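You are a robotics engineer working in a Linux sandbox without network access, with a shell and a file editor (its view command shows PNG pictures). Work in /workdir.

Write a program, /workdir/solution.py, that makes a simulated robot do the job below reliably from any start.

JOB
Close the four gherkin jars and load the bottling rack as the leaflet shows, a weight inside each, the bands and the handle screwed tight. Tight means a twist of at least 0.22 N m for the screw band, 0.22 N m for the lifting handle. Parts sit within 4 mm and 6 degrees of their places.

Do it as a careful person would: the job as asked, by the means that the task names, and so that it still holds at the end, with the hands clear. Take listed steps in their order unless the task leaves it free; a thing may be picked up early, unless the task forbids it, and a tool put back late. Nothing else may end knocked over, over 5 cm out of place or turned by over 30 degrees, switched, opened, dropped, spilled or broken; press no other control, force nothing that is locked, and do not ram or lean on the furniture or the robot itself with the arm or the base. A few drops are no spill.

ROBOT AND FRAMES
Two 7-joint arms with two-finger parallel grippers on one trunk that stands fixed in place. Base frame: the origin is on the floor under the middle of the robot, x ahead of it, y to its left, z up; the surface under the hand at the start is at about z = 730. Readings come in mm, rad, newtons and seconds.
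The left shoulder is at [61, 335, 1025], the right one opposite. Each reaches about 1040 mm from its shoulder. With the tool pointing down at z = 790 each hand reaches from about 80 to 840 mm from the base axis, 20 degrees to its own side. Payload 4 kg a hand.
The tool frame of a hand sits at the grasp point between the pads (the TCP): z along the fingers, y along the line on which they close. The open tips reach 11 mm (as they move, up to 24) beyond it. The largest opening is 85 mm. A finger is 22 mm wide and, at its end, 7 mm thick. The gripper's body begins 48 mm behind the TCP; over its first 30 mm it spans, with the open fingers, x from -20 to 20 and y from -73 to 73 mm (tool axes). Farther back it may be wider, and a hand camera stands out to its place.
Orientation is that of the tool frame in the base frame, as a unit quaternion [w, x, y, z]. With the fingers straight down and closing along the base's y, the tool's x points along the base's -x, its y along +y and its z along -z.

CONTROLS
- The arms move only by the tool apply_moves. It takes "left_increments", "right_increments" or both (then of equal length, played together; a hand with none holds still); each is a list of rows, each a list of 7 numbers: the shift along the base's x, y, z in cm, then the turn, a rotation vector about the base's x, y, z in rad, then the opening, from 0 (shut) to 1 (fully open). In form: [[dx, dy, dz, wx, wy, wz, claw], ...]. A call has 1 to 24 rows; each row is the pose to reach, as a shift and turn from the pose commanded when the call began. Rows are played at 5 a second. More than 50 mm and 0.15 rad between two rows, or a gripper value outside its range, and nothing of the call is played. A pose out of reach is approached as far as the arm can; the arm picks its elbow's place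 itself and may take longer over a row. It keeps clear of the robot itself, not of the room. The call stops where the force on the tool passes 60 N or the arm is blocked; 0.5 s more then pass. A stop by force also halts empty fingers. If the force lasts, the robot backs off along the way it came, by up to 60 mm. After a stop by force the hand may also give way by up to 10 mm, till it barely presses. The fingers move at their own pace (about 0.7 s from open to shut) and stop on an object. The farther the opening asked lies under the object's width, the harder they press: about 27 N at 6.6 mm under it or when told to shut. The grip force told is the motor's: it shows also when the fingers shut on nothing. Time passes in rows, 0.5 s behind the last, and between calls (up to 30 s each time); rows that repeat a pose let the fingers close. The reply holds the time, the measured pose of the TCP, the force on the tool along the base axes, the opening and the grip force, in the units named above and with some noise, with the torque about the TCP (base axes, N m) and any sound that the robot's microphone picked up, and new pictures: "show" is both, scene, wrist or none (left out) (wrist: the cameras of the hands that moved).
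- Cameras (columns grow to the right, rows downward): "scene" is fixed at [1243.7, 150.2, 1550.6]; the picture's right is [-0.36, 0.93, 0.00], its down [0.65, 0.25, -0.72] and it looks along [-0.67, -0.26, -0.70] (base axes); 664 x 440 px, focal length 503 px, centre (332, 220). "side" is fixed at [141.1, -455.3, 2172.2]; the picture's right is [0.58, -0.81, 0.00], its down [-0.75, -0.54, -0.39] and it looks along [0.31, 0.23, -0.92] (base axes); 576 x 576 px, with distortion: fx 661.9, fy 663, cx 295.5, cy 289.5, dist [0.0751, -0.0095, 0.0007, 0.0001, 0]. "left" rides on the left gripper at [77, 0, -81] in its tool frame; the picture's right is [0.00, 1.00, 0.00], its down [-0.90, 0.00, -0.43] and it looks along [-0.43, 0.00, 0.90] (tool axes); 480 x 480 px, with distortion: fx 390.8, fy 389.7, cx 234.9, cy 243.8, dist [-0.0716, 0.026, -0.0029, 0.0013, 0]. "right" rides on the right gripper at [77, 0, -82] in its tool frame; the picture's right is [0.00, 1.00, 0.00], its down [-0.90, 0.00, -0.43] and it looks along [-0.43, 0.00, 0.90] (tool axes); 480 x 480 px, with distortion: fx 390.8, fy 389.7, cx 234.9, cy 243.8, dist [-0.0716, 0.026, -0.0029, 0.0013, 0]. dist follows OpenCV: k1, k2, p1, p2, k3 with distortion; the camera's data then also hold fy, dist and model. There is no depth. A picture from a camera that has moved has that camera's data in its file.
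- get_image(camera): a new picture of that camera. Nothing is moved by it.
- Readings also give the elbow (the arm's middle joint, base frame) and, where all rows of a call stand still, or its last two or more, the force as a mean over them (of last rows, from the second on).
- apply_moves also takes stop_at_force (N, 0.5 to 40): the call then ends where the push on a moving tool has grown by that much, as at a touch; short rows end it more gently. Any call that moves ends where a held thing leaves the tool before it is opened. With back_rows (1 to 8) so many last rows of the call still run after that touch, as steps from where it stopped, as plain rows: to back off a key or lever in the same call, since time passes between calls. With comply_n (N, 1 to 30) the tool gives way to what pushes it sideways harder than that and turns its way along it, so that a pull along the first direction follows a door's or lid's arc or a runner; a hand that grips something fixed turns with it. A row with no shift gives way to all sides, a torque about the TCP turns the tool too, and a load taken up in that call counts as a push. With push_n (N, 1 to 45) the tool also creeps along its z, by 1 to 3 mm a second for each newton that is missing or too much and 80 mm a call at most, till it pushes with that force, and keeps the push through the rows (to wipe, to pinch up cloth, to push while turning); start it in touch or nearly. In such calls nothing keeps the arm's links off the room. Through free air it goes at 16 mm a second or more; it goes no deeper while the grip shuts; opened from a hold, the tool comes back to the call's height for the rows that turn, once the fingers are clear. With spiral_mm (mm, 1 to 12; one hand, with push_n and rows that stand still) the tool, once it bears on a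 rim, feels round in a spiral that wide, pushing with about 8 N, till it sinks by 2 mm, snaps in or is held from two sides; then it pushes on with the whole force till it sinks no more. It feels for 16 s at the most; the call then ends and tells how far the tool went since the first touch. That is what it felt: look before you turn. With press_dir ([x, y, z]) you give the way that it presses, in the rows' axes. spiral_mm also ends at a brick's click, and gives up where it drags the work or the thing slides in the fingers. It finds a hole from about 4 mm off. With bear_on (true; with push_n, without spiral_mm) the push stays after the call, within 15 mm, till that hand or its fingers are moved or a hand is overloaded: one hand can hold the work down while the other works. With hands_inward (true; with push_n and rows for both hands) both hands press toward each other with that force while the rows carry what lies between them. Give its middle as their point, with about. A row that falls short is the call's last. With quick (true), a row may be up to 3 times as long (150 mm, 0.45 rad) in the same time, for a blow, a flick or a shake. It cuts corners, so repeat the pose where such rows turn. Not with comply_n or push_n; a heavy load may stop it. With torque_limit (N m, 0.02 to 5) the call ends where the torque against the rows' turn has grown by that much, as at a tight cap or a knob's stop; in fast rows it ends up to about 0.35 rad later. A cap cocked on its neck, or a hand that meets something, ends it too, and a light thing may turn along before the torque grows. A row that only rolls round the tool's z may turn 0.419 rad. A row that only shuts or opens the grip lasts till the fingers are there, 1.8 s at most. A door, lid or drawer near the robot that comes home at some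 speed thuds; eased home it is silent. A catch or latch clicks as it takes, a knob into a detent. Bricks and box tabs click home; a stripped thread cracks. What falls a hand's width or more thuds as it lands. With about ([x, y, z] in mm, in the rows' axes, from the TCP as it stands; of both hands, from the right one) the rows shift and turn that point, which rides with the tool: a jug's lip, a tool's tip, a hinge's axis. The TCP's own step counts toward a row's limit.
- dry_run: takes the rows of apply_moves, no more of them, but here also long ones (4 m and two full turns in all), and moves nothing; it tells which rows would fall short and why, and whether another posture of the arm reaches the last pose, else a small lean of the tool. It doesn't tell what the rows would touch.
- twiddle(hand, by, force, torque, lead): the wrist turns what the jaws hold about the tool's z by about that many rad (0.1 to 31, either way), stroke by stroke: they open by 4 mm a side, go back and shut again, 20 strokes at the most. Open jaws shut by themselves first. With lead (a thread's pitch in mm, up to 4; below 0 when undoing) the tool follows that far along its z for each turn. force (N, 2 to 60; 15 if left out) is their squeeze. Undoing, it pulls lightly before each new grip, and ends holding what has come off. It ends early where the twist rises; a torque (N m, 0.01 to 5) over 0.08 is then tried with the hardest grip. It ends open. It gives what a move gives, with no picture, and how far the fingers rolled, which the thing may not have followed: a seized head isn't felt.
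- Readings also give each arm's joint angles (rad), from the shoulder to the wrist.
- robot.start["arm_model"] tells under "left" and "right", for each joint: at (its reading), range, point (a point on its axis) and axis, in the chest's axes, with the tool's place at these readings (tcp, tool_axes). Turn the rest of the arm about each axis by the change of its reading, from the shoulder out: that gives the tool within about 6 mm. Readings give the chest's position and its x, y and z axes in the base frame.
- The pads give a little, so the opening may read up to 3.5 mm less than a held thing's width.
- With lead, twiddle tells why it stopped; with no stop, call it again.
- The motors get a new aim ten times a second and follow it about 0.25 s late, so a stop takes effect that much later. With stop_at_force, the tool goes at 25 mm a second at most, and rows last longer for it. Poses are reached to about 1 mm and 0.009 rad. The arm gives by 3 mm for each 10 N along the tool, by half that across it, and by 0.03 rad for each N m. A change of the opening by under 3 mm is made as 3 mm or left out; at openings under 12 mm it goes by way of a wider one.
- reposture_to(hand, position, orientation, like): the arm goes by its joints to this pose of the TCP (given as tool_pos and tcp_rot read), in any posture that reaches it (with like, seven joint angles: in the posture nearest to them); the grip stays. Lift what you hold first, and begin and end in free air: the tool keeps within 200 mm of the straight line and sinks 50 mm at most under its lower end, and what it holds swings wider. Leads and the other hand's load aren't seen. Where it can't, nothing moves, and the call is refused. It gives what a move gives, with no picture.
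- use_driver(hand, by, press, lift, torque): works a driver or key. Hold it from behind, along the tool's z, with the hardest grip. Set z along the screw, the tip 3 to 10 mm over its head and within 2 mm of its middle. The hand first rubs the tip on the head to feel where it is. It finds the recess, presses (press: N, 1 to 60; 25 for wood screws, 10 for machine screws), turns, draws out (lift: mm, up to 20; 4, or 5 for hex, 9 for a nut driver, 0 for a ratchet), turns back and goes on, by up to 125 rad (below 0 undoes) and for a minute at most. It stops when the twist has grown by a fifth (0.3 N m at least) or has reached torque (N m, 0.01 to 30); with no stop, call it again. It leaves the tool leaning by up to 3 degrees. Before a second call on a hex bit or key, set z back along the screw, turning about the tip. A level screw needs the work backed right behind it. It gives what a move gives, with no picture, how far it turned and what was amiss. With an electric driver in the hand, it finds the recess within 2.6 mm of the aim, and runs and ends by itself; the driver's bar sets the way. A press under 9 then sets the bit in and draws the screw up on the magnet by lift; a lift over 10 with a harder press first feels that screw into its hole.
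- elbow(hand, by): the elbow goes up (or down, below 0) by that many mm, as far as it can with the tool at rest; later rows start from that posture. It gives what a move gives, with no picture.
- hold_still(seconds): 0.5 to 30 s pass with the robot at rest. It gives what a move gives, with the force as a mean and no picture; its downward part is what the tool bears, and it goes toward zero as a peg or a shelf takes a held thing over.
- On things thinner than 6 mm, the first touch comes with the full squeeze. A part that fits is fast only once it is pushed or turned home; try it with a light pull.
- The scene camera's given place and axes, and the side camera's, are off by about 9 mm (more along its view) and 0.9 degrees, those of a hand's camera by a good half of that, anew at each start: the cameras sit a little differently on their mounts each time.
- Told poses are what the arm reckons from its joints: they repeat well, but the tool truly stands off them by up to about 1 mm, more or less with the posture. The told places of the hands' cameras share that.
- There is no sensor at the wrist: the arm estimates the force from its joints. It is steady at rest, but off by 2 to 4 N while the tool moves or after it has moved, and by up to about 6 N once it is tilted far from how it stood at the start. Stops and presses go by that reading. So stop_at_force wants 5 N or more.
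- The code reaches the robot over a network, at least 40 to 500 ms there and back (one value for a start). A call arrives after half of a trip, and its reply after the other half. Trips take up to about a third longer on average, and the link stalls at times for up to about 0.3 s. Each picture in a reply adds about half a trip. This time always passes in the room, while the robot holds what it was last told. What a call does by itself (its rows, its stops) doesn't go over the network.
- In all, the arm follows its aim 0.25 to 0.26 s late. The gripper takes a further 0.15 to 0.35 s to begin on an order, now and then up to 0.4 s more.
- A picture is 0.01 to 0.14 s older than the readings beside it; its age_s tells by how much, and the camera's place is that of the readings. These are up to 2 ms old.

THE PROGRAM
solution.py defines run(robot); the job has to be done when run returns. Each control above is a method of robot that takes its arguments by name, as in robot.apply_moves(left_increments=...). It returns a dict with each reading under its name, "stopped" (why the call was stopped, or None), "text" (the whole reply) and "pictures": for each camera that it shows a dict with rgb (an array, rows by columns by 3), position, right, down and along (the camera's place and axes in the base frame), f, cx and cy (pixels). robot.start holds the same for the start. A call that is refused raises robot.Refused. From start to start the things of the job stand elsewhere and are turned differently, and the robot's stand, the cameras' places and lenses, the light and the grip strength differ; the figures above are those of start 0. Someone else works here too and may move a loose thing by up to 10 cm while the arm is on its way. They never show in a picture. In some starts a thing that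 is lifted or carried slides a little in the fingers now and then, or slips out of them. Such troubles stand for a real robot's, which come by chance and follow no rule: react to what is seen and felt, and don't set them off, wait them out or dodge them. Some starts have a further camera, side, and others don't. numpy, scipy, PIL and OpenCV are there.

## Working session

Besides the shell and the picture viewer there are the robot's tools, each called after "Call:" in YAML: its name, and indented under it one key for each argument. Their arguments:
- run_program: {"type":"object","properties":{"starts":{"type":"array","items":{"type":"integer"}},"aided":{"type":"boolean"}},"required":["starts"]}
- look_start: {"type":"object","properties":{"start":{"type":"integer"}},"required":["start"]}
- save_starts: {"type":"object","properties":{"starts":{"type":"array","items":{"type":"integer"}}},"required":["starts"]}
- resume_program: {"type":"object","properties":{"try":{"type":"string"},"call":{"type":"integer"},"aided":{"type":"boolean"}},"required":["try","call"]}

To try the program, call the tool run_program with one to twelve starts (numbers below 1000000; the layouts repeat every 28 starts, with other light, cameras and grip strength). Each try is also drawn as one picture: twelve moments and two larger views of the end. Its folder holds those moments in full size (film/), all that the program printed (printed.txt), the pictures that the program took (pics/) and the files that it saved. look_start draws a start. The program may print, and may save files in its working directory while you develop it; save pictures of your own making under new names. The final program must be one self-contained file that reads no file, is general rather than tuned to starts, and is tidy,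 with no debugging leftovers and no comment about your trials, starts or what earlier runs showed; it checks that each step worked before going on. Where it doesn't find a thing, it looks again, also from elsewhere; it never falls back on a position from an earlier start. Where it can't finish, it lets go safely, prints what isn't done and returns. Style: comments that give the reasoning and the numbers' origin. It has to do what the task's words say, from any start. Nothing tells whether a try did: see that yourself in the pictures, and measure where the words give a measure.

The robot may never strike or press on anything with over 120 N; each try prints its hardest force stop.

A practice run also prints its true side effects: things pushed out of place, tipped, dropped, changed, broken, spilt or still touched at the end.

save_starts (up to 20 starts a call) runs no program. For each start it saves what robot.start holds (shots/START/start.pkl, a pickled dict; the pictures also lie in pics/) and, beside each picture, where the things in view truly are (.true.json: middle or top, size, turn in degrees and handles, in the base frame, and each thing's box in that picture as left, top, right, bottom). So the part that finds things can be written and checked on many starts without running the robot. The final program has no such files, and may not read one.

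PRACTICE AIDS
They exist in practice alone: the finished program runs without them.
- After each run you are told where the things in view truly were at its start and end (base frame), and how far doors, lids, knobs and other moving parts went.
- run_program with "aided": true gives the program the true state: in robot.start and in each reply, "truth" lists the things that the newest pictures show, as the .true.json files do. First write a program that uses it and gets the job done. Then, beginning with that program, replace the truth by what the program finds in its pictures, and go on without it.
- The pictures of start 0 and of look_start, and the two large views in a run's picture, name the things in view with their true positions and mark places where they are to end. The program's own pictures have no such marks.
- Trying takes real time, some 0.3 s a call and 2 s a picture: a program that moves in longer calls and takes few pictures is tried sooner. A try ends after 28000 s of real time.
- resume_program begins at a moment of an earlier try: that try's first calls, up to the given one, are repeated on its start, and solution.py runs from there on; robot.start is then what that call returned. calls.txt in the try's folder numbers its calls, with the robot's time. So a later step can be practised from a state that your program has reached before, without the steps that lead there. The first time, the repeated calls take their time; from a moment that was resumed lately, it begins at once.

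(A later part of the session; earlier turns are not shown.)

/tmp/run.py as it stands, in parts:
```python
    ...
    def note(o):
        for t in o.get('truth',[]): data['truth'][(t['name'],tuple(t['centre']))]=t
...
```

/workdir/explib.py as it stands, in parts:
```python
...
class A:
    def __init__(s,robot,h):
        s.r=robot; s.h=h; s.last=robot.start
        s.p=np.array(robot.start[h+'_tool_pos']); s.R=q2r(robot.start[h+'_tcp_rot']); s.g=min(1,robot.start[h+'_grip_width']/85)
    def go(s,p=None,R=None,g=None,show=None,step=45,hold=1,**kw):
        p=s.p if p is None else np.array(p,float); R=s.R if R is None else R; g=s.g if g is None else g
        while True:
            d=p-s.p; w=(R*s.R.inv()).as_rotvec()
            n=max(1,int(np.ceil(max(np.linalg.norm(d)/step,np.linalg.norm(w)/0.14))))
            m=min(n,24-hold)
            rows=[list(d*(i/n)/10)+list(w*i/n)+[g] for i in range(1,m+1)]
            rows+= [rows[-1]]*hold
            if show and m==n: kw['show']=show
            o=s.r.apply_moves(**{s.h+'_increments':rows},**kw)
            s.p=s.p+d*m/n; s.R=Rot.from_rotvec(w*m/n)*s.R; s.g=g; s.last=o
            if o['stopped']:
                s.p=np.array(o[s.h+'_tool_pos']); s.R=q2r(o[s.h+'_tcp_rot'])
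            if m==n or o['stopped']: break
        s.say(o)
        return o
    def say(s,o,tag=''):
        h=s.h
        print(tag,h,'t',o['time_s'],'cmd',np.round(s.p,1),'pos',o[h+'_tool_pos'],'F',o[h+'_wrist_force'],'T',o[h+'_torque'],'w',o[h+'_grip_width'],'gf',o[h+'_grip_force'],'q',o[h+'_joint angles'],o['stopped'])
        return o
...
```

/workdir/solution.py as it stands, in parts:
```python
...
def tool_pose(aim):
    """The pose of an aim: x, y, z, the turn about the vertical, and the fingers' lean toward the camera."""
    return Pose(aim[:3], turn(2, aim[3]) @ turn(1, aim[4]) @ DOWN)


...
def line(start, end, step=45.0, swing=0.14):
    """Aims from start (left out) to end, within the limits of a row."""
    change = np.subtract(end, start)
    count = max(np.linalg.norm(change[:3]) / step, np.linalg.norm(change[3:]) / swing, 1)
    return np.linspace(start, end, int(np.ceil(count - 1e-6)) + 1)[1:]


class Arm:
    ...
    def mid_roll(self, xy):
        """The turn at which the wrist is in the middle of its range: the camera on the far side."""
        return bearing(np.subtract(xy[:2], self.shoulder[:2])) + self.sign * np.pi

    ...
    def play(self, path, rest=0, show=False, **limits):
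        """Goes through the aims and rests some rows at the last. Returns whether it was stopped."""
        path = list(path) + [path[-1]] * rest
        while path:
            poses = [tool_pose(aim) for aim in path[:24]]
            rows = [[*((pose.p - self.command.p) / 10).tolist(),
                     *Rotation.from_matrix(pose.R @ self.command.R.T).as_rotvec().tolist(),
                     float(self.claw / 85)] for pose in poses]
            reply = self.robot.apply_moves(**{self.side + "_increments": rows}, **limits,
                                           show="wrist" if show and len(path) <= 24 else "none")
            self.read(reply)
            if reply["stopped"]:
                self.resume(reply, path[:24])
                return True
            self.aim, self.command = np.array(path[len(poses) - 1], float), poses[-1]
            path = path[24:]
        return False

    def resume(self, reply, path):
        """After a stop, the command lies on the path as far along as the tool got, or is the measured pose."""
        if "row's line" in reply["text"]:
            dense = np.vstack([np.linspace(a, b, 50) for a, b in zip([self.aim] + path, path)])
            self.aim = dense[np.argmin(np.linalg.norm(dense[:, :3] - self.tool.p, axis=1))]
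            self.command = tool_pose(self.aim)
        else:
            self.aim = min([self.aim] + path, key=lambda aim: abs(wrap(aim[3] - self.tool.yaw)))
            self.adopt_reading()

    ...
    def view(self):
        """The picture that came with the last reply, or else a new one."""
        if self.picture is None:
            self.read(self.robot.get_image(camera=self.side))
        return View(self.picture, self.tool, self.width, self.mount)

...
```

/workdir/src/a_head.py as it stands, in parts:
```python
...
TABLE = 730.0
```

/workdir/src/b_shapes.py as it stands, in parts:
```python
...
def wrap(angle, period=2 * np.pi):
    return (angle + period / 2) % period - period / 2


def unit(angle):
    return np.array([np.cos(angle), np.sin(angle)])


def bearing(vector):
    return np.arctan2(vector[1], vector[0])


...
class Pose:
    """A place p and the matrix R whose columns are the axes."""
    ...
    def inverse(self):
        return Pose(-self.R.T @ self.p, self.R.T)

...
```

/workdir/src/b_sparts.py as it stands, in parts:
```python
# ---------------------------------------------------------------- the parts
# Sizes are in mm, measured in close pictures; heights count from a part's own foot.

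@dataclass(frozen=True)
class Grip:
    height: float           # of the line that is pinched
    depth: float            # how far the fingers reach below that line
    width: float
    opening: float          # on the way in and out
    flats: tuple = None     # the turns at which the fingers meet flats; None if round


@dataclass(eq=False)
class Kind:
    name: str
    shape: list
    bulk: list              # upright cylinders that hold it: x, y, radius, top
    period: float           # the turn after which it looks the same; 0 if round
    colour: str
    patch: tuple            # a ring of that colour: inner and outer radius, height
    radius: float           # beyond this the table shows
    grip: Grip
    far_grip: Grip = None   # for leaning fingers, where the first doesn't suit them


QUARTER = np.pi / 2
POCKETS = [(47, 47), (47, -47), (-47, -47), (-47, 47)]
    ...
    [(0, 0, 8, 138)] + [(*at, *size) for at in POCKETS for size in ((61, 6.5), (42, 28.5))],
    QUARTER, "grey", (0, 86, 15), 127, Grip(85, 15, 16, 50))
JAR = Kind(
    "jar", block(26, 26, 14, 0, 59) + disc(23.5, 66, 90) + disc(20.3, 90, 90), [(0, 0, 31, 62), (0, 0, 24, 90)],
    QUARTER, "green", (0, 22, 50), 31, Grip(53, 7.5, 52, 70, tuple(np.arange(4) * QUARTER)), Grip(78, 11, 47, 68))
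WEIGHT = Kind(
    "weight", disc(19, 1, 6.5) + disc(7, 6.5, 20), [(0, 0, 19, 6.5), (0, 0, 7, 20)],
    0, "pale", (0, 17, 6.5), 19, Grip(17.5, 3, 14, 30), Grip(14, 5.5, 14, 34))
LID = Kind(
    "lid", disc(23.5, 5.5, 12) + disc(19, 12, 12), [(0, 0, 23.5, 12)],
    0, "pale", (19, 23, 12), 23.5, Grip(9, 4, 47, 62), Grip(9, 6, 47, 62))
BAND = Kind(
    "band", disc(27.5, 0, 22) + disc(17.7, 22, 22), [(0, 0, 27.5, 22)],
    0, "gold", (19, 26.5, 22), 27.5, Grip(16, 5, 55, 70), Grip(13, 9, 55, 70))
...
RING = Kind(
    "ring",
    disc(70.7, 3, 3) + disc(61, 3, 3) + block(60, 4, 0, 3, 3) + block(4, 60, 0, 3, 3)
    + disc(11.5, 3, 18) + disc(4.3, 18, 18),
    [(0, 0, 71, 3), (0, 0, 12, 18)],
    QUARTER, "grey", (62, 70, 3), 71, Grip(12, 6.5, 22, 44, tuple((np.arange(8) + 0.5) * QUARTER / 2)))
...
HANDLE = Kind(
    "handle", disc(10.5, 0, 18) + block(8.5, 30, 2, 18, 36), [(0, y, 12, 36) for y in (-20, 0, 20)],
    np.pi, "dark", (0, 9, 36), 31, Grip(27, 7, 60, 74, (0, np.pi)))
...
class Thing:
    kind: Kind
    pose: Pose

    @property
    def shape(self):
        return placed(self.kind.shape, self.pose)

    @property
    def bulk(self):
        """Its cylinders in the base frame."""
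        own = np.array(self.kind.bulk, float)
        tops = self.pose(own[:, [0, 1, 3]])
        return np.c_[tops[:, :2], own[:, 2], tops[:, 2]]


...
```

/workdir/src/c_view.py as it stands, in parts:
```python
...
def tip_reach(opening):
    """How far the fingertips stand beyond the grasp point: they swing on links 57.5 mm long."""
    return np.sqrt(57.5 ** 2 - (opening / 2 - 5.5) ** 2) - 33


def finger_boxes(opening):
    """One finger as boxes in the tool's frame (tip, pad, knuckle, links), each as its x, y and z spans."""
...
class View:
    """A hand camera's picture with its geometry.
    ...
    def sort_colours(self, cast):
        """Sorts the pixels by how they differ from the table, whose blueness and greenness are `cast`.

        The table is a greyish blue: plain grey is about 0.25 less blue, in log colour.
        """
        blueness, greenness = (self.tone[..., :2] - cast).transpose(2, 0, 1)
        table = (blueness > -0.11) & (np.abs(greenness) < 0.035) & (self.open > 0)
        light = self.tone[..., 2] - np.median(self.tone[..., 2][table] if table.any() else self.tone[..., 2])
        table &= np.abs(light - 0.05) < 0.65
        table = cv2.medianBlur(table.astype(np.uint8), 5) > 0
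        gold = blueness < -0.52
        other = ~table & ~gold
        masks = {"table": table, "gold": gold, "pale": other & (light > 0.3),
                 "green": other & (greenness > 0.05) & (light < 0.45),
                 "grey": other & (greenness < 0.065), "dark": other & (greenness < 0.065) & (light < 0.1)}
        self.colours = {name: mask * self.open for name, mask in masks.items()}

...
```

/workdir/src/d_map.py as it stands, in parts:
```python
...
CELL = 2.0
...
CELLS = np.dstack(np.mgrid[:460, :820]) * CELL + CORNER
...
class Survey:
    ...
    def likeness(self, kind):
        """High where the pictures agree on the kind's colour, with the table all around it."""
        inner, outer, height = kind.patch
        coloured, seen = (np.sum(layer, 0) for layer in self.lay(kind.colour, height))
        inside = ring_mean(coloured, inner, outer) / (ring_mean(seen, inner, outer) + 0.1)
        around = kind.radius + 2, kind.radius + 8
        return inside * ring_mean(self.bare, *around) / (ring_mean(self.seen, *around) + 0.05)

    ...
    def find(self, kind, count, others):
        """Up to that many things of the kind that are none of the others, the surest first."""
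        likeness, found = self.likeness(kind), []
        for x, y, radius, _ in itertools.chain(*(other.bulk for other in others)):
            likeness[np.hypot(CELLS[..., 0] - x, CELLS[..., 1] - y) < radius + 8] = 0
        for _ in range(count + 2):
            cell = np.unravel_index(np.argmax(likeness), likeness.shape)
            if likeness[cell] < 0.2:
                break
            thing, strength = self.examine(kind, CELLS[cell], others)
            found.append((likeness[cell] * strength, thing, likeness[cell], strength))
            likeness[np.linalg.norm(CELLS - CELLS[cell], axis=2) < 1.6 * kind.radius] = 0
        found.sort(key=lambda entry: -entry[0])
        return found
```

View /tmp/g.png

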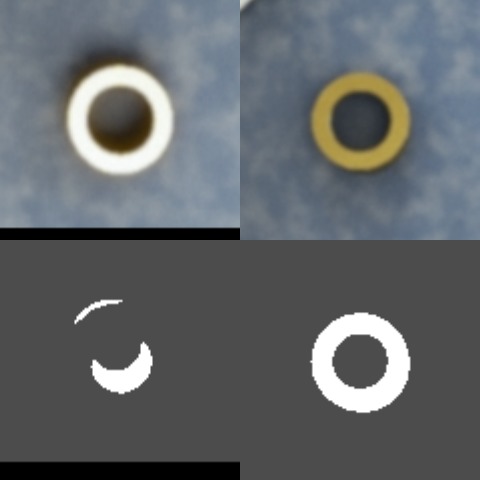

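```bash
cd /workdir; python3 - <<'EOF'
s=open('/workdir/src/c_view.py').read()
s=s.replace('''        masks = {"table": table, "gold": gold, "pale": other & (light > 0.3),
''','''        glare = self.rgb.min(2) > 215
        masks = {"table": table, "any": ~table, "gold": gold | glare, "pale": other & (light > 0.3),
''')
open('/workdir/src/c_view.py','w').write(s)
s=open('/workdir/src/b_sparts.py').read()
s=s.replace('QUARTER, "grey", (0, 86, 15), 127, Grip(85, 15, 16, 50))','QUARTER, "any", (0, 86, 15), 127, Grip(92, 13, 16, 50))')
s=s.replace('''    @property
    def bulk(self):''','''    @property
    def top(self):
        return self.bulk[:, 3].max()

    @property
    def bulk(self):''')
s+='''

@dataclass(frozen=True)
class Seat:
    """Where a kind goes in the rack. The heights are those of its foot over the table."""
    kind: Kind
    places: list
    entry: float            # here it would land on a rim if it were off centre
    lowest: float           # this far it is lowered
    final: float            # here it ends, after falling or being screwed down
    release: float          # the opening that frees it without touching anything else
    lead: float = 0         # its thread's pitch


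# The leaflet's order. The fingers can't follow a weight into the neck, so it falls the last few mm.
SEATS = [Seat(JAR, POCKETS, 28.5, 7, 7, 60),
         Seat(WEIGHT, POCKETS, 97, 77.5, 69, 20),
         Seat(LID, POCKETS, 97, 91, 91, 56),
         Seat(BAND, POCKETS, 103, 88, 83, 63, 3.5),
         Seat(RING, [(0, 0)], 138, 106, 106, 40),
         Seat(HANDLE, [(0, 0)], 138, 130, 124, 76, 1.5)]
'''
open('/workdir/src/b_sparts.py','w').write(s)
s=open('/workdir/src/d_map.py').read()
s=s.replace('''            found.append((likeness[cell] * strength, thing, likeness[cell], strength))
''','''            found.append((likeness[cell] * strength, thing))
''')
s=s.replace('''        found.sort(key=lambda entry: -entry[0])
        return found
''','''        # Colour times edges comes to 0.4 and more for a true part, and to 0.2 or so for its likes.
        found.sort(key=lambda entry: -entry[0])
        note("find", kind.name, [round(float(score), 2) for score, _ in found])
        return [thing for score, thing in found[:count] if score > 0.3]

    def ground(self, things):
        """Each cell's distance from where the table's free top ends, and the walls as thin cylinders.

        Whatever is neither table nor a part counts as a wall (the leaflet's easel is one),
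        except for the floor between the robot and the table.
        """
        labels, _ = ndimage.label(ndimage.binary_opening(self.bare > 0.5, iterations=2))
        top = labels == 1 + np.argmax(np.bincount(labels.ravel())[1:])
        outline = cv2.convexHull(np.argwhere(top)[:, ::-1].astype(np.int32))
        within = cv2.fillConvexPoly(np.zeros(top.shape, np.uint8), outline, 1) > 0
        for thing in things:
            top |= np.linalg.norm(CELLS - thing.pose.p[:2], axis=2) < thing.kind.radius + 10
        free = ~ndimage.binary_opening(~top, iterations=9, border_value=1) & within
        wall = ~free & ~(within.any(0) & (np.cumsum(within, 0) == 0))
        faces = CELLS[wall & ndimage.binary_dilation(free)]
        faces = np.unique(np.round(faces / 8) * 8, axis=0)
        return ndimage.distance_transform_edt(free) * CELL, np.c_[faces, np.tile([0, np.inf], (len(faces), 1))]
''')
open('/workdir/src/d_map.py','w').write(s)
EOF
cat > src/e_arm.py <<'EOF'


# ---------------------------------------------------------------- arms

DOWN = np.diag([-1.0, 1.0, -1.0])
UPPER_ARM, FOREARM, WRIST = 421.0, 314.0, 309.5     # from arm_model; WRIST ends at the grasp point
STRETCH = 720.0     # shoulder to wrist, a little short of the straight arm
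BEND = 1.85         # of the wrist, which has 2.04 rad
ROLL = 2.1          # used to either side of the middle; the joint has 3.05 rad


class Hitch(Exception):
    """A step didn't go as planned. It can be tried again after a new look at the table."""


def tool_pose(aim):
    """The pose of an aim: x, y, z, the turn about the vertical, and the fingers' lean toward the camera."""
    (sin_turn, sin_lean), (cos_turn, cos_lean) = np.sin(aim[3:]), np.cos(aim[3:])
    return Pose(aim[:3], np.array([[cos_turn * cos_lean, -sin_turn, cos_turn * sin_lean],
                                   [sin_turn * cos_lean, cos_turn, sin_turn * sin_lean],
                                   [-sin_lean, 0, cos_lean]]) @ DOWN)


def raised(aim, by):
    return aim + np.array([0, 0, by, 0, 0])


def line(start, end, step=45.0, swing=0.14):
    """Aims from start (left out) to end, within the limits of a row."""
    change = np.subtract(end, start)
    count = max(np.linalg.norm(change[:3]) / step, np.linalg.norm(change[3:]) / swing, 1)
    return np.linspace(start, end, int(np.ceil(count - 1e-6)) + 1)[1:]


class Arm:
    def __init__(self, robot, side):
        self.robot, self.side = robot, side
        self.sign = 1 if side == "left" else -1
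        self.shoulder = np.array([61.0, 335.0 * self.sign, 1025.0])
        self.mount, self.cast = np.zeros(6), None
        self.load = self.held = None        # the thing in the fingers, and its pose in the tool's frame
        self.read(robot.start)
        self.claw = min(self.width, 85.0)
        # The last joint tells on which side of its range the tool's turn lies.
        self.aim = np.zeros(5)
        self.aim[3] = self.mid_roll(self.tool.p) - self.sign * robot.start[side + "_joint angles"][6]
        self.adopt_reading()

    def read(self, reply):
        w, x, y, z = reply[self.side + "_tcp_rot"]
        self.tool = Pose(reply[self.side + "_tool_pos"], Rotation.from_quat([x, y, z, w]).as_matrix())
        self.width = float(reply[self.side + "_grip_width"])
        self.twist = float(reply[self.side + "_torque"][2])
        self.picture = reply.get("pictures", {}).get(self.side)

    def adopt_reading(self):
        """Takes the measured pose as the commanded one, so that later rows count from where the tool is."""
        yaw = self.aim[3] + wrap(self.tool.yaw - self.aim[3])
        fingers = self.tool.R[:, 2]
        self.aim = np.r_[self.tool.p, yaw, np.arctan2(-fingers[:2] @ unit(yaw), -fingers[2])]
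        self.command = self.tool

    def mid_roll(self, xy):
        """The turn at which the wrist is in the middle of its range: the camera on the far side."""
        return bearing(np.subtract(xy[:2], self.shoulder[:2])) + self.sign * np.pi

    def nearest_roll(self, xy, yaw, period=2 * np.pi):
        """Of the turns that equal yaw up to the period, the one nearest to the middle of the range."""
        return self.mid_roll(xy) + wrap(yaw - self.mid_roll(xy), period)

    def reaches(self, aim, slack=0.0):
        tool = tool_pose(aim)
        wrist = tool([0, 0, -WRIST]) - self.shoulder
        span = np.linalg.norm(wrist)
        if not 320 - 3 * slack < span < STRETCH + slack or abs(aim[3] - self.mid_roll(aim)) > ROLL + slack / 20:
            return False
        # The forearm's slope with the elbow up, by the law of cosines.
        slope = np.arcsin(wrist[2] / span) - np.arccos((FOREARM ** 2 + span ** 2 - UPPER_ARM ** 2) / (2 * FOREARM * span))
        return np.r_[np.cos(slope) * unit(bearing(wrist)), np.sin(slope)] @ tool.R[:, 2] > np.cos(BEND)

    def play(self, path, rest=0, show=False, **limits):
        """Goes through the aims and rests some rows at the last. Returns whether it was stopped."""
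        path = list(path) + [path[-1]] * rest
        while path:
            poses = [tool_pose(aim) for aim in path[:24]]
            rows = [[*((pose.p - self.command.p) / 10).tolist(),
                     *Rotation.from_matrix(pose.R @ self.command.R.T).as_rotvec().tolist(),
                     float(self.claw / 85)] for pose in poses]
            reply = self.robot.apply_moves(**{self.side + "_increments": rows}, **limits,
                                           show="wrist" if show and len(path) <= 24 else "none")
            self.read(reply)
            trace(self, reply, path[:24], limits)
            if reply["stopped"]:
                self.resume(reply, path[:24])
                return True
            self.aim, self.command = np.array(path[len(poses) - 1], float), poses[-1]
            path = path[24:]
        return False

    def resume(self, reply, path):
        """After a stop, the command lies on the path as far along as the tool got, or is the measured pose."""
        dense = np.vstack([np.linspace(a, b, 30) for a, b in zip([self.aim] + path, path)])
        off = np.linalg.norm(dense[:, :3] - self.tool.p, axis=1) + 30 * np.abs(wrap(dense[:, 3] - self.tool.yaw))
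        self.aim = dense[np.argmin(off)]
        self.command = tool_pose(self.aim)
        if "row's line" not in reply["text"]:
            self.adopt_reading()

    def go(self, aim, step=45.0, swing=0.14, **options):
        return self.play(line(self.aim, aim, step, swing), **options)

    def set_claw(self, opening):
        self.claw = opening
        self.play([self.aim], rest=1)

    def view(self):
        """The picture that came with the last reply, or else a new one."""
        picture = self.picture or self.robot.get_image(camera=self.side)["pictures"][self.side]
        view = View(picture, self.tool, self.width, self.mount)
        keep(self, picture)
        return view
EOF
cat > src/f_plan.py <<'EOF'


# ---------------------------------------------------------------- keeping clear
# Obstacles are upright cylinders on the table, in rows of x, y, radius and top.

def box_points(spans, gap=14.0):
    return np.array(list(itertools.product(*(np.linspace(a, b, int((b - a) // gap) + 2) for a, b in spans))))


def cylinder_points(x, y, radius, heights):
    angles = np.linspace(0, 2 * np.pi, int(radius / 2) + 6, endpoint=False)
    return np.array([[x + radius * np.cos(a), y + radius * np.sin(a), z] for a in angles for z in heights])


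# The palm, the camera, the box opposite it, the module behind both, the gripper's body and the wrist.
HAND = np.vstack([box_points(spans) for spans in (((-20, 20), (-44, 44), (-47, -46)),
                                                  ((65, 101), (-14, 14), (-113, -80)),
                                                  ((-54, -28), (-22, 22), (-120, -80)),
                                                  ((40, 84), (-45, 45), (-160, -138)))]
                 + [cylinder_points(0, 0, 38, range(-150, -50, 23)), cylinder_points(0, 0, 50, range(-350, -150, 38))])


def hand_points(opening, width=None):
    """Points on the hand, in the tool's frame, with the fingers open and also shut to a width."""
    finger = np.vstack([box_points(box) for gap in {opening, width or opening} for box in finger_boxes(gap)])
    return np.vstack([HAND, finger, finger * (1, -1, 1)])


def load_points(kind, held):
    return held(np.vstack([cylinder_points(x, y, radius, (0, top / 2, top)) for x, y, radius, top in kind.bulk]
                          + [np.zeros((1, 3))]))


def gaps(points, obstacles, within):
    """For each point and each obstacle near them: the level gap, and the point's height over its top."""
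    spread = obstacles[:, 2:3] + within
    near = obstacles[((points[:, :2].min(0) - spread < obstacles[:, :2])
                      & (obstacles[:, :2] < points[:, :2].max(0) + spread)).all(1)]
    return (np.hypot(points[:, :1] - near[:, 0], points[:, 1:2] - near[:, 1]) - near[:, 2],
            points[:, 2:] - near[:, 3])


def clearance(aim, points, obstacles, ample=14.0):
    """How far the points stay from the obstacles at this aim, and so on the way straight down to it."""
    return np.maximum(*gaps(tool_pose(aim)(points), obstacles, ample)).min(initial=ample)


def passing_height(aim, points, obstacles, floor, margin):
    """The tool's least height at which the points stay over the floor and the margin off the obstacles."""
    points = tool_pose(aim)(points)
    level, over = gaps(points, obstacles, margin)
    return aim[2] + max(floor - points[:, 2].min(), margin - over[level < margin].min(initial=np.inf))


def route(arm, start, end, points, obstacles, floor):
    """Aims that lead up, across and down to the end, no higher than need be; None if there's no way.

    Detours to either side are weighed too, since a load is safer near the table.
    """
    best = None
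    for aside in (0, 90, -90, 180, -180):
        via = (start + end) / 2
        via[:2] += aside * unit(bearing(end - start) + QUARTER)
        path = np.vstack([start, line(start, via, 28), line(via, end, 28)])
        # The margin narrows toward the ends, where the hand has to come close to things.
        margins = np.clip(np.minimum(*(np.linalg.norm(path[:, :2] - tip[:2], axis=1) for tip in (start, end))) / 3, 2, 18)
        heights = np.array([max(passing_height(aim, points, obstacles[np.isfinite(obstacles[:, 3])], floor, 18),
                                passing_height(aim, points, obstacles, floor, margin))
                            for aim, margin in zip(path, margins)])
        if not np.isfinite(heights[1:]).all():
            continue
        heights = ndimage.maximum_filter1d(np.r_[heights[1], heights[1:]] if np.isinf(heights[0]) else heights, 3)
        heights[[0, -1]] = np.maximum(heights[[0, -1]], (start[2], end[2]))
        # One rise and one fall, neither steeper than a row's length.
        heights = np.minimum(np.maximum.accumulate(heights), np.maximum.accumulate(heights[::-1])[::-1])
        order = np.arange(len(path))
        path[:, 2] = (heights - 30 * np.abs(order - order[:, None])).max(1)
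        cost = path[:, 2].mean() + abs(aside) / 8
        if all(arm.reaches(aim, slack=12) for aim in path[1:]) and (best is None or cost < best[0]):
            best = cost, np.vstack([start, path, end])
    if best is None:
        return None
    return np.vstack([line(a, b) for a, b in zip(best[1], best[1][1:])])


# ---------------------------------------------------------------- taking and setting down

@dataclass(eq=False)
class Grasp:
    arm: Arm
    thing: Thing
    grip: Grip
    yaw: float
    lean: float
    merit: float = 0.0

    @property
    def aim(self):
        """Puts the pads' lowest corner the grip's depth under the pinched line, and that line amid the pads."""
        sin, cos = np.sin(self.lean), np.cos(self.lean)
        inset = min(11, self.grip.depth / (2 * sin + 1e-9))
        pinch = [inset - 11, 0, tip_reach(self.grip.width) - (self.grip.depth - inset * sin) / cos]
        aim = np.array([0, 0, 0, self.yaw, self.lean])
        aim[:3] = self.thing.pose([0, 0, self.grip.height]) - tool_pose(aim)(pinch)
        return aim

    @property
    def look(self):
        """Straight above the aim, with the fingertips 45 mm over the thing: there it fills the picture's middle."""
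        return raised(self.aim, self.thing.top - (TABLE + self.grip.height - self.grip.depth) + 45)

    @property
    def held(self):
        return tool_pose(self.aim).inverse() @ self.thing.pose


def aim_to_hold(held, foot, yaw):
    """The aim, with this turn, that holds a thing upright with its foot at that point."""
    up = held.R[:, 2]
    aim = np.array([0, 0, 0, yaw, np.arctan2(up[0], -up[2])])
    aim[:3] = foot - tool_pose(aim)(held.p)
    return aim
EOF
```

```text
(no output)
```

```bash
cd /workdir; for r in 007 008 009 012; do echo "## $r"; grep -c . runs/${r}_start0/printed.txt; done; sed -n '/^def run/,$p' runs/012_start0/solution.py | tail -28; grep -o "^[a-zA-Z0-9 ]*t [0-9.]* \|pos \[[^]]*\]\|F \[[^]]*\] T \[[^]]*\] w [0-9.]*\|stopped in row [0-9]*.\{0,60\}\|yaw [-0-9.]*" runs/012_start0/printed.txt | tr '\n' ' ' | sed 's/ \([a-z]* [a-z]* t [0-9]\)/\n\1/g' | tail -16 | cut -c1-200
```

```text
## 007
39
## 008
19
## 009
24
## 012
42
def run(robot):
    l=A(robot,'left'); l.R=rz(np.pi)*DOWN
    pick(l,(560.3,121.4),750,60,1.5*np.pi,opening=74,up=930)
    l.go([519,-120,925],rz(np.radians(225))*DOWN,show='wrist',hold=3)
    l.go([519,-120,912],show='wrist',hold=3)
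    o=touch(l,-25,6,n=16,show='wrist')
    for k in range(14):
        o=turn(l,-np.pi,0.2,dz=-1.0,torque_limit=0.45,show='wrist' if k in (0,1,4) else 'none')
        if o['stopped']:
            for j in range(6): turn(l,-0.03,0.03)
            break
        turn(l,np.pi,0.4,pre=3,g=76/85)
        l.go(g=0,hold=3)
    l.go(g=76/85,hold=3)
    l.go(l.p+[0,0,50],show='both',hold=2)
 left t 253.5  pos [559.9, 121.8, 930.4] F [-0.9, -0.1, -0.3] T [0.02, -0.16, 0.06] w 60.2
 left t 255.9  pos [518.3, -119.7, 925.2] F [-0.9, -0.4, -1.0] T [0.14, -0.07, -0.06] w 60.2
 left t 257.3  pos [518.5, -119.7, 912.3] F [-1.9, 0.6, 0.3] T [-0.11, -0.23, 0.04] w 60.2
touch left t 260.3  pos [520.0, -118.5, 898.9] F [1.9, 0.9, 0.9] T [-0.15, -0.03, -0.01] w 60.2 stopped in row 12 (left hand): the force on the tool changed by as much as wa stopped in row 12 (left ha
wa turn t 264.1  yaw 44.9 turn t 268.6  yaw -135.0
 left t 270.6  pos [518.8, -119.5, 897.7] F [-0.9, 0.6, -0.4] T [0.06, -0.1, -0.06] w 60.2 turn t 274.3  yaw 44.7 turn t 278.9  yaw -134.7
 left t 281.4  pos [518.5, -119.6, 896.9] F [-0.9, -0.1, -0.5] T [-0.09, -0.14, -0.01] w 60.2 turn t 285.2  yaw 45.0 turn t 289.8  yaw -134.6
 left t 291.8  pos [518.9, -119.5, 896.1] F [0.4, -0.9, -1.8] T [0.21, 0.18, -0.04] w 60.2 turn t 295.5  yaw 44.7 turn t 300.1  yaw -134.8
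 left t 301.9  pos [518.8, -119.7, 895.4] F [-0.9, -0.6, 2.5] T [0.19, -0.03, 0.04] w 60.2 turn t 305.7  yaw 44.9 turn t 310.4  yaw -135.0
 left t 312.3  pos [519.0, -119.5, 893.9] F [-1.7, 0.0, -0.9] T [-0.07, -0.28, -0.03] w 60.5 turn t 316.1  yaw 45.0 turn t 320.7  yaw -134.7
 left t 322.5  pos [518.7, -119.5, 893.2] F [-0.6, 0.6, 0.5] T [-0.04, -0.1, 0.03] w 60.5 turn t 326.2  yaw 44.9 turn t 331.3  yaw -134.7
 left t 333.3  pos [518.5, -119.8, 891.7] F [-1.2, 0.0, 0.7] T [0.0, -0.2, -0.11] w 60.5 turn t 337.0  yaw 45.2 turn t 341.7  yaw -135.0
 left t 343.4  pos [518.8, -119.6, 891.1] F [-0.5, -0.7, 0.3] T [0.11, -0.13, -0.18] w 60.5 turn t 344.6  yaw -153.8 stopped in row 3 (left hand): the torque grew by the amount asked; the
comma turn t 345.4  yaw -153.8 turn t 346.1  yaw -155.4 turn t 346.9  yaw -156.8 turn t 347.7  yaw -158.4 turn t 348.4  yaw -160.1 turn t 349.3  yaw -161.8
 left t 351.1  pos [519.2, -119.6, 890.7] F [-1.4, -0.7, 0.5] T [0.07, -0.09, 0.04] w 76.2
 left t 352.4  pos [519.5, -119.3, 941.0] F [0.3, -0.8, -0.5] T [0.13, 0.08, -0.06] w 76.2 
```

```bash
cd /workdir; grep "^turn" runs/012_start0/printed.txt | tail -9 | cut -c1-150; for r in 006 007 008; do echo "## $r"; grep "^turn" runs/${r}_start0/printed.txt | cut -c1-140 | tail -22; done | tail -34
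```

```text
turn t 337.0 z [518.5, -120.0, 891.1] yaw 45.2 F [-1.4, -0.3, 0.5] Tz 0.06 w 60.5 26.3 []
turn t 341.7 z [518.9, -120.1, 891.0] yaw -135.0 F [-1.0, 0.4, 0.7] Tz -0.06 w 76.2 0.0 []
turn t 344.6 z [519.1, -119.5, 890.9] yaw -153.8 F [-0.3, 1.3, 1.6] Tz -0.26 w 60.2 26.5 ['stopped in row 3 (left hand): the torque grew by the amount
turn t 345.4 z [519.1, -119.6, 890.9] yaw -153.8 F [-0.6, -0.1, 1.8] Tz 0.57 w 60.2 26.6 []
turn t 346.1 z [519.1, -119.5, 890.9] yaw -155.4 F [0.7, -1.0, 0.2] Tz 0.54 w 60.2 26.3 []
turn t 346.9 z [519.1, -119.5, 890.8] yaw -156.8 F [1.0, -0.2, -0.6] Tz 0.41 w 60.2 26.7 []
turn t 347.7 z [519.2, -119.6, 890.8] yaw -158.4 F [-0.8, -0.7, 0.0] Tz 0.69 w 60.2 25.8 []
turn t 348.4 z [519.2, -119.6, 890.7] yaw -160.1 F [-1.4, -0.2, 0.3] Tz 0.83 w 60.2 26.5 []
turn t 349.3 z [519.2, -119.6, 890.6] yaw -161.8 F [-1.1, -0.6, 0.8] Tz 0.9 w 60.2 26.3 []
## 006
## 007
## 008
turn t 95.6 z [473.8, -71.1, 848.7] yaw 15.2 F [0.1, 0.3, 1.5] Tz -0.19 w 63.7 0.0 ["right joints allow a turn about the tool's z of: [6.283
turn t 97.4 z [473.2, -71.0, 848.4] yaw 15.1 F [1.1, 0.0, 1.1] Tz -0.15 w 54.1 26.8 ["right joints allow a turn about the tool's z of: [6.28
turn t 104.4 z [473.1, -71.3, 847.2] yaw -111.0 F [-2.3, -0.4, 1.5] Tz 0.02 w 54.1 27.2 ["right joints allow a turn about the tool's z of: [
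turn t 108.6 z [472.8, -70.4, 846.7] yaw 15.3 F [-0.2, 0.4, 1.5] Tz -0.21 w 63.4 0.1 ["right joints allow a turn about the tool's z of: [6.2
turn t 110.4 z [473.6, -71.1, 846.9] yaw 15.1 F [0.2, 0.2, 1.7] Tz -0.26 w 53.8 26.7 ["right joints allow a turn about the tool's z of: [6.2
turn t 111.8 z [473.5, -71.1, 846.8] yaw 2.5 F [-0.3, 1.3, 1.8] Tz -0.05 w 53.1 26.1 ["right joints allow a turn about the tool's z of: [6.2
turn t 114.1 z [473.6, -71.2, 846.8] yaw 1.3 F [0.1, 0.7, 1.8] Tz -0.05 w 53.1 26.1 ["right joints allow a turn about the tool's z of: [6.28
turn t 114.9 z [473.6, -71.3, 846.8] yaw -0.2 F [0.1, 0.4, 2.1] Tz -0.13 w 53.1 26.4 ["right joints allow a turn about the tool's z of: [6.2
turn t 115.7 z [473.6, -71.3, 846.7] yaw -1.7 F [-0.4, 0.4, 2.0] Tz -0.03 w 53.1 25.6 ["right joints allow a turn about the tool's z of: [6.
turn t 116.4 z [473.6, -71.3, 846.7] yaw -3.0 F [-1.0, 0.4, 1.5] Tz 0.03 w 53.1 25.4 ["right joints allow a turn about the tool's z of: [6.2
turn t 117.2 z [473.6, -71.3, 846.7] yaw -4.4 F [-1.4, 0.0, 1.4] Tz -0.08 w 53.1 25.6 ["right joints allow a turn about the tool's z of: [6.
turn t 117.9 z [473.6, -71.4, 846.7] yaw -5.7 F [-1.6, -0.3, 0.9] Tz -0.04 w 53.1 26.1 ["right joints allow a turn about the tool's z of: [6
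turn t 118.7 z [473.6, -71.4, 846.7] yaw -7.3 F [-1.1, -0.2, 1.0] Tz 0.07 w 53.1 25.6 ["right joints allow a turn about the tool's z of: [6.
turn t 119.5 z [473.6, -71.4, 846.7] yaw -8.8 F [-0.8, -0.4, 1.2] Tz 0.01 w 53.1 25.7 ["right joints allow a turn about the tool's z of: [6.
turn t 120.2 z [473.6, -71.4, 846.6] yaw -10.3 F [-0.5, -0.6, 1.3] Tz 0.01 w 53.1 26.1 ["right joints allow a turn about the tool's z of: [6
turn t 121.0 z [473.5, -71.4, 846.6] yaw -11.6 F [-0.2, -1.0, 0.7] Tz 0.07 w 53.1 25.9 ["right joints allow a turn about the tool's z of: [6
turn t 122.2 z [473.5, -71.4, 846.6] yaw -11.6 F [-0.4, -0.6, 0.8] Tz 0.04 w 63.7 0.1 ["right joints allow a turn about the tool's z of: [6.
```

```bash
cd /workdir; grep "^turn" runs/009_start0/printed.txt | sed 's/"right joints[^"]*",\?//' | cut -c1-130 | tail -22;  grep "^turn" runs/008_start0/printed.txt | sed 's/"right joints[^"]*",\?//' | cut -c1-170 | sed -n 6p; sed -n '/^def run/,$p' runs/009_start0/solution.py | head -20;  sed -n '/^def run/,$p' runs/008_start0/solution.py | head -20
```

```text
turn t 123.5 z [474.1, -71.5, 847.2] yaw 15.1 F [-0.9, 0.2, 0.5] Tz -0.12 w 63.7 0.1 []
turn t 125.2 z [473.9, -71.1, 847.0] yaw 15.1 F [-0.9, 0.8, 0.3] Tz -0.05 w 53.8 27.1 []
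turn t 130.1 z [473.3, -71.5, 845.9] yaw -111.0 F [-1.1, -0.7, 2.1] Tz -0.1 w 53.8 25.9 []
turn t 133.5 z [473.8, -71.5, 846.2] yaw 14.8 F [-0.6, 0.4, 0.2] Tz -0.18 w 63.7 0.0 []
turn t 135.1 z [473.9, -70.9, 846.5] yaw 15.1 F [-0.6, 0.3, 3.1] Tz -0.3 w 54.1 26.7 []
turn t 143.3 z [473.1, -71.6, 845.0] yaw -111.0 F [-2.3, -1.9, 2.5] Tz -0.15 w 53.1 24.6 []
turn t 146.8 z [473.6, -71.1, 844.9] yaw 14.9 F [0.7, 1.2, 1.1] Tz -0.19 w 63.7 0.1 []
turn t 148.4 z [473.6, -71.3, 845.1] yaw 14.9 F [0.6, 1.0, 1.1] Tz -0.16 w 54.4 26.2 []
turn t 152.0 z [473.1, -71.2, 844.3] yaw -63.8 F [-0.8, -0.6, 0.6] Tz -0.1 w 54.1 26.2 ['stopped in row 16 (right hand): the torqu
turn t 154.3 z [472.7, -71.5, 844.3] yaw -65.3 F [-0.7, -1.4, -0.1] Tz -0.18 w 54.1 26.4 []
turn t 155.1 z [472.7, -71.4, 844.3] yaw -66.5 F [-0.5, -1.1, 0.1] Tz -0.16 w 54.1 26.3 []
turn t 155.9 z [472.6, -71.5, 844.3] yaw -68.0 F [-0.6, -0.4, 0.3] Tz 0.0 w 54.1 26.2 []
turn t 156.6 z [472.7, -71.5, 844.4] yaw -68.5 F [-0.3, -1.2, 0.3] Tz 0.56 w 54.1 25.9 []
turn t 157.4 z [472.6, -71.1, 844.3] yaw -69.6 F [0.0, -0.4, 0.5] Tz 0.58 w 54.1 26.3 []
turn t 158.2 z [472.8, -71.8, 844.3] yaw -71.2 F [0.1, 0.5, 0.5] Tz 0.49 w 54.4 27.5 []
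turn t 158.9 z [472.8, -72.0, 844.2] yaw -72.8 F [0.6, 0.3, 0.5] Tz 0.69 w 54.4 26.8 []
turn t 159.7 z [472.8, -71.8, 844.2] yaw -74.2 F [0.6, 0.5, 0.4] Tz 0.57 w 54.7 27.3 []
turn t 160.4 z [472.7, -71.7, 844.1] yaw -75.9 F [0.0, 0.5, 0.1] Tz 0.37 w 54.7 26.5 []
turn t 161.2 z [472.7, -71.7, 844.1] yaw -77.2 F [-0.1, 0.5, 0.4] Tz 0.28 w 54.7 27.0 []
turn t 162.0 z [472.7, -71.7, 844.1] yaw -78.6 F [-0.1, 1.4, 1.5] Tz 0.24 w 54.7 27.0 []
turn t 162.8 z [472.7, -71.7, 844.0] yaw -80.2 F [0.6, 1.5, 1.9] Tz 0.34 w 54.7 26.3 []
turn t 163.9 z [472.8, -71.6, 845.2] yaw -80.7 F [0.9, 1.3, 0.4] Tz -0.17 w 63.4 0.0 []
turn t 111.8 z [473.5, -71.1, 846.8] yaw 2.5 F [-0.3, 1.3, 1.8] Tz -0.05 w 53.1 26.1 [ 'stopped in row 3 (right hand): the torque grew by the amount asked; the commanded 
def run(robot):
    R=A(robot,'right')
    R.p[:2]=[472.5,-71.1]
    o=robot.start
    for k in range(7):
        turn(R,np.radians(15-yawof(o,'right')),.4,pre=1,g=63/85)
        turn(R,0,1,g=0)
        o=turn(R,-2.2,.1,dz=-1,torque_limit=.45)
        if o['stopped']: break
    brief(R,robot.hold_still(seconds=1),'hold')
    for k in range(12):
        o=turn(R,-.025,.1)
        if o['right_torque'][2]>1: break
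    turn(R,0,1,g=63/85,show='wrist')
    R.go(R.p+[0,0,60],show='wrist')
def run(robot):
    R=A(robot,'right')
    R.p[:2]=[472.5,-71.1]
    done=False
    for k in range(7):
        turn(R,np.radians(15-yawof(R.r.hold_still(seconds=.5),'right')),.4,pre=1,g=63/85)
        robot.get_image(camera='right')
        turn(R,0,1,g=0)
        o=turn(R,-2.2,.1,dz=-1,torque_limit=.25)
        if o['stopped']: break
    brief(R,robot.hold_still(seconds=1),'hold')
    for k in range(10):
        turn(R,-.025,.1)
    turn(R,0,1,g=63/85,show='wrist')
    R.go(R.p+[0,0,60],show='wrist')
```

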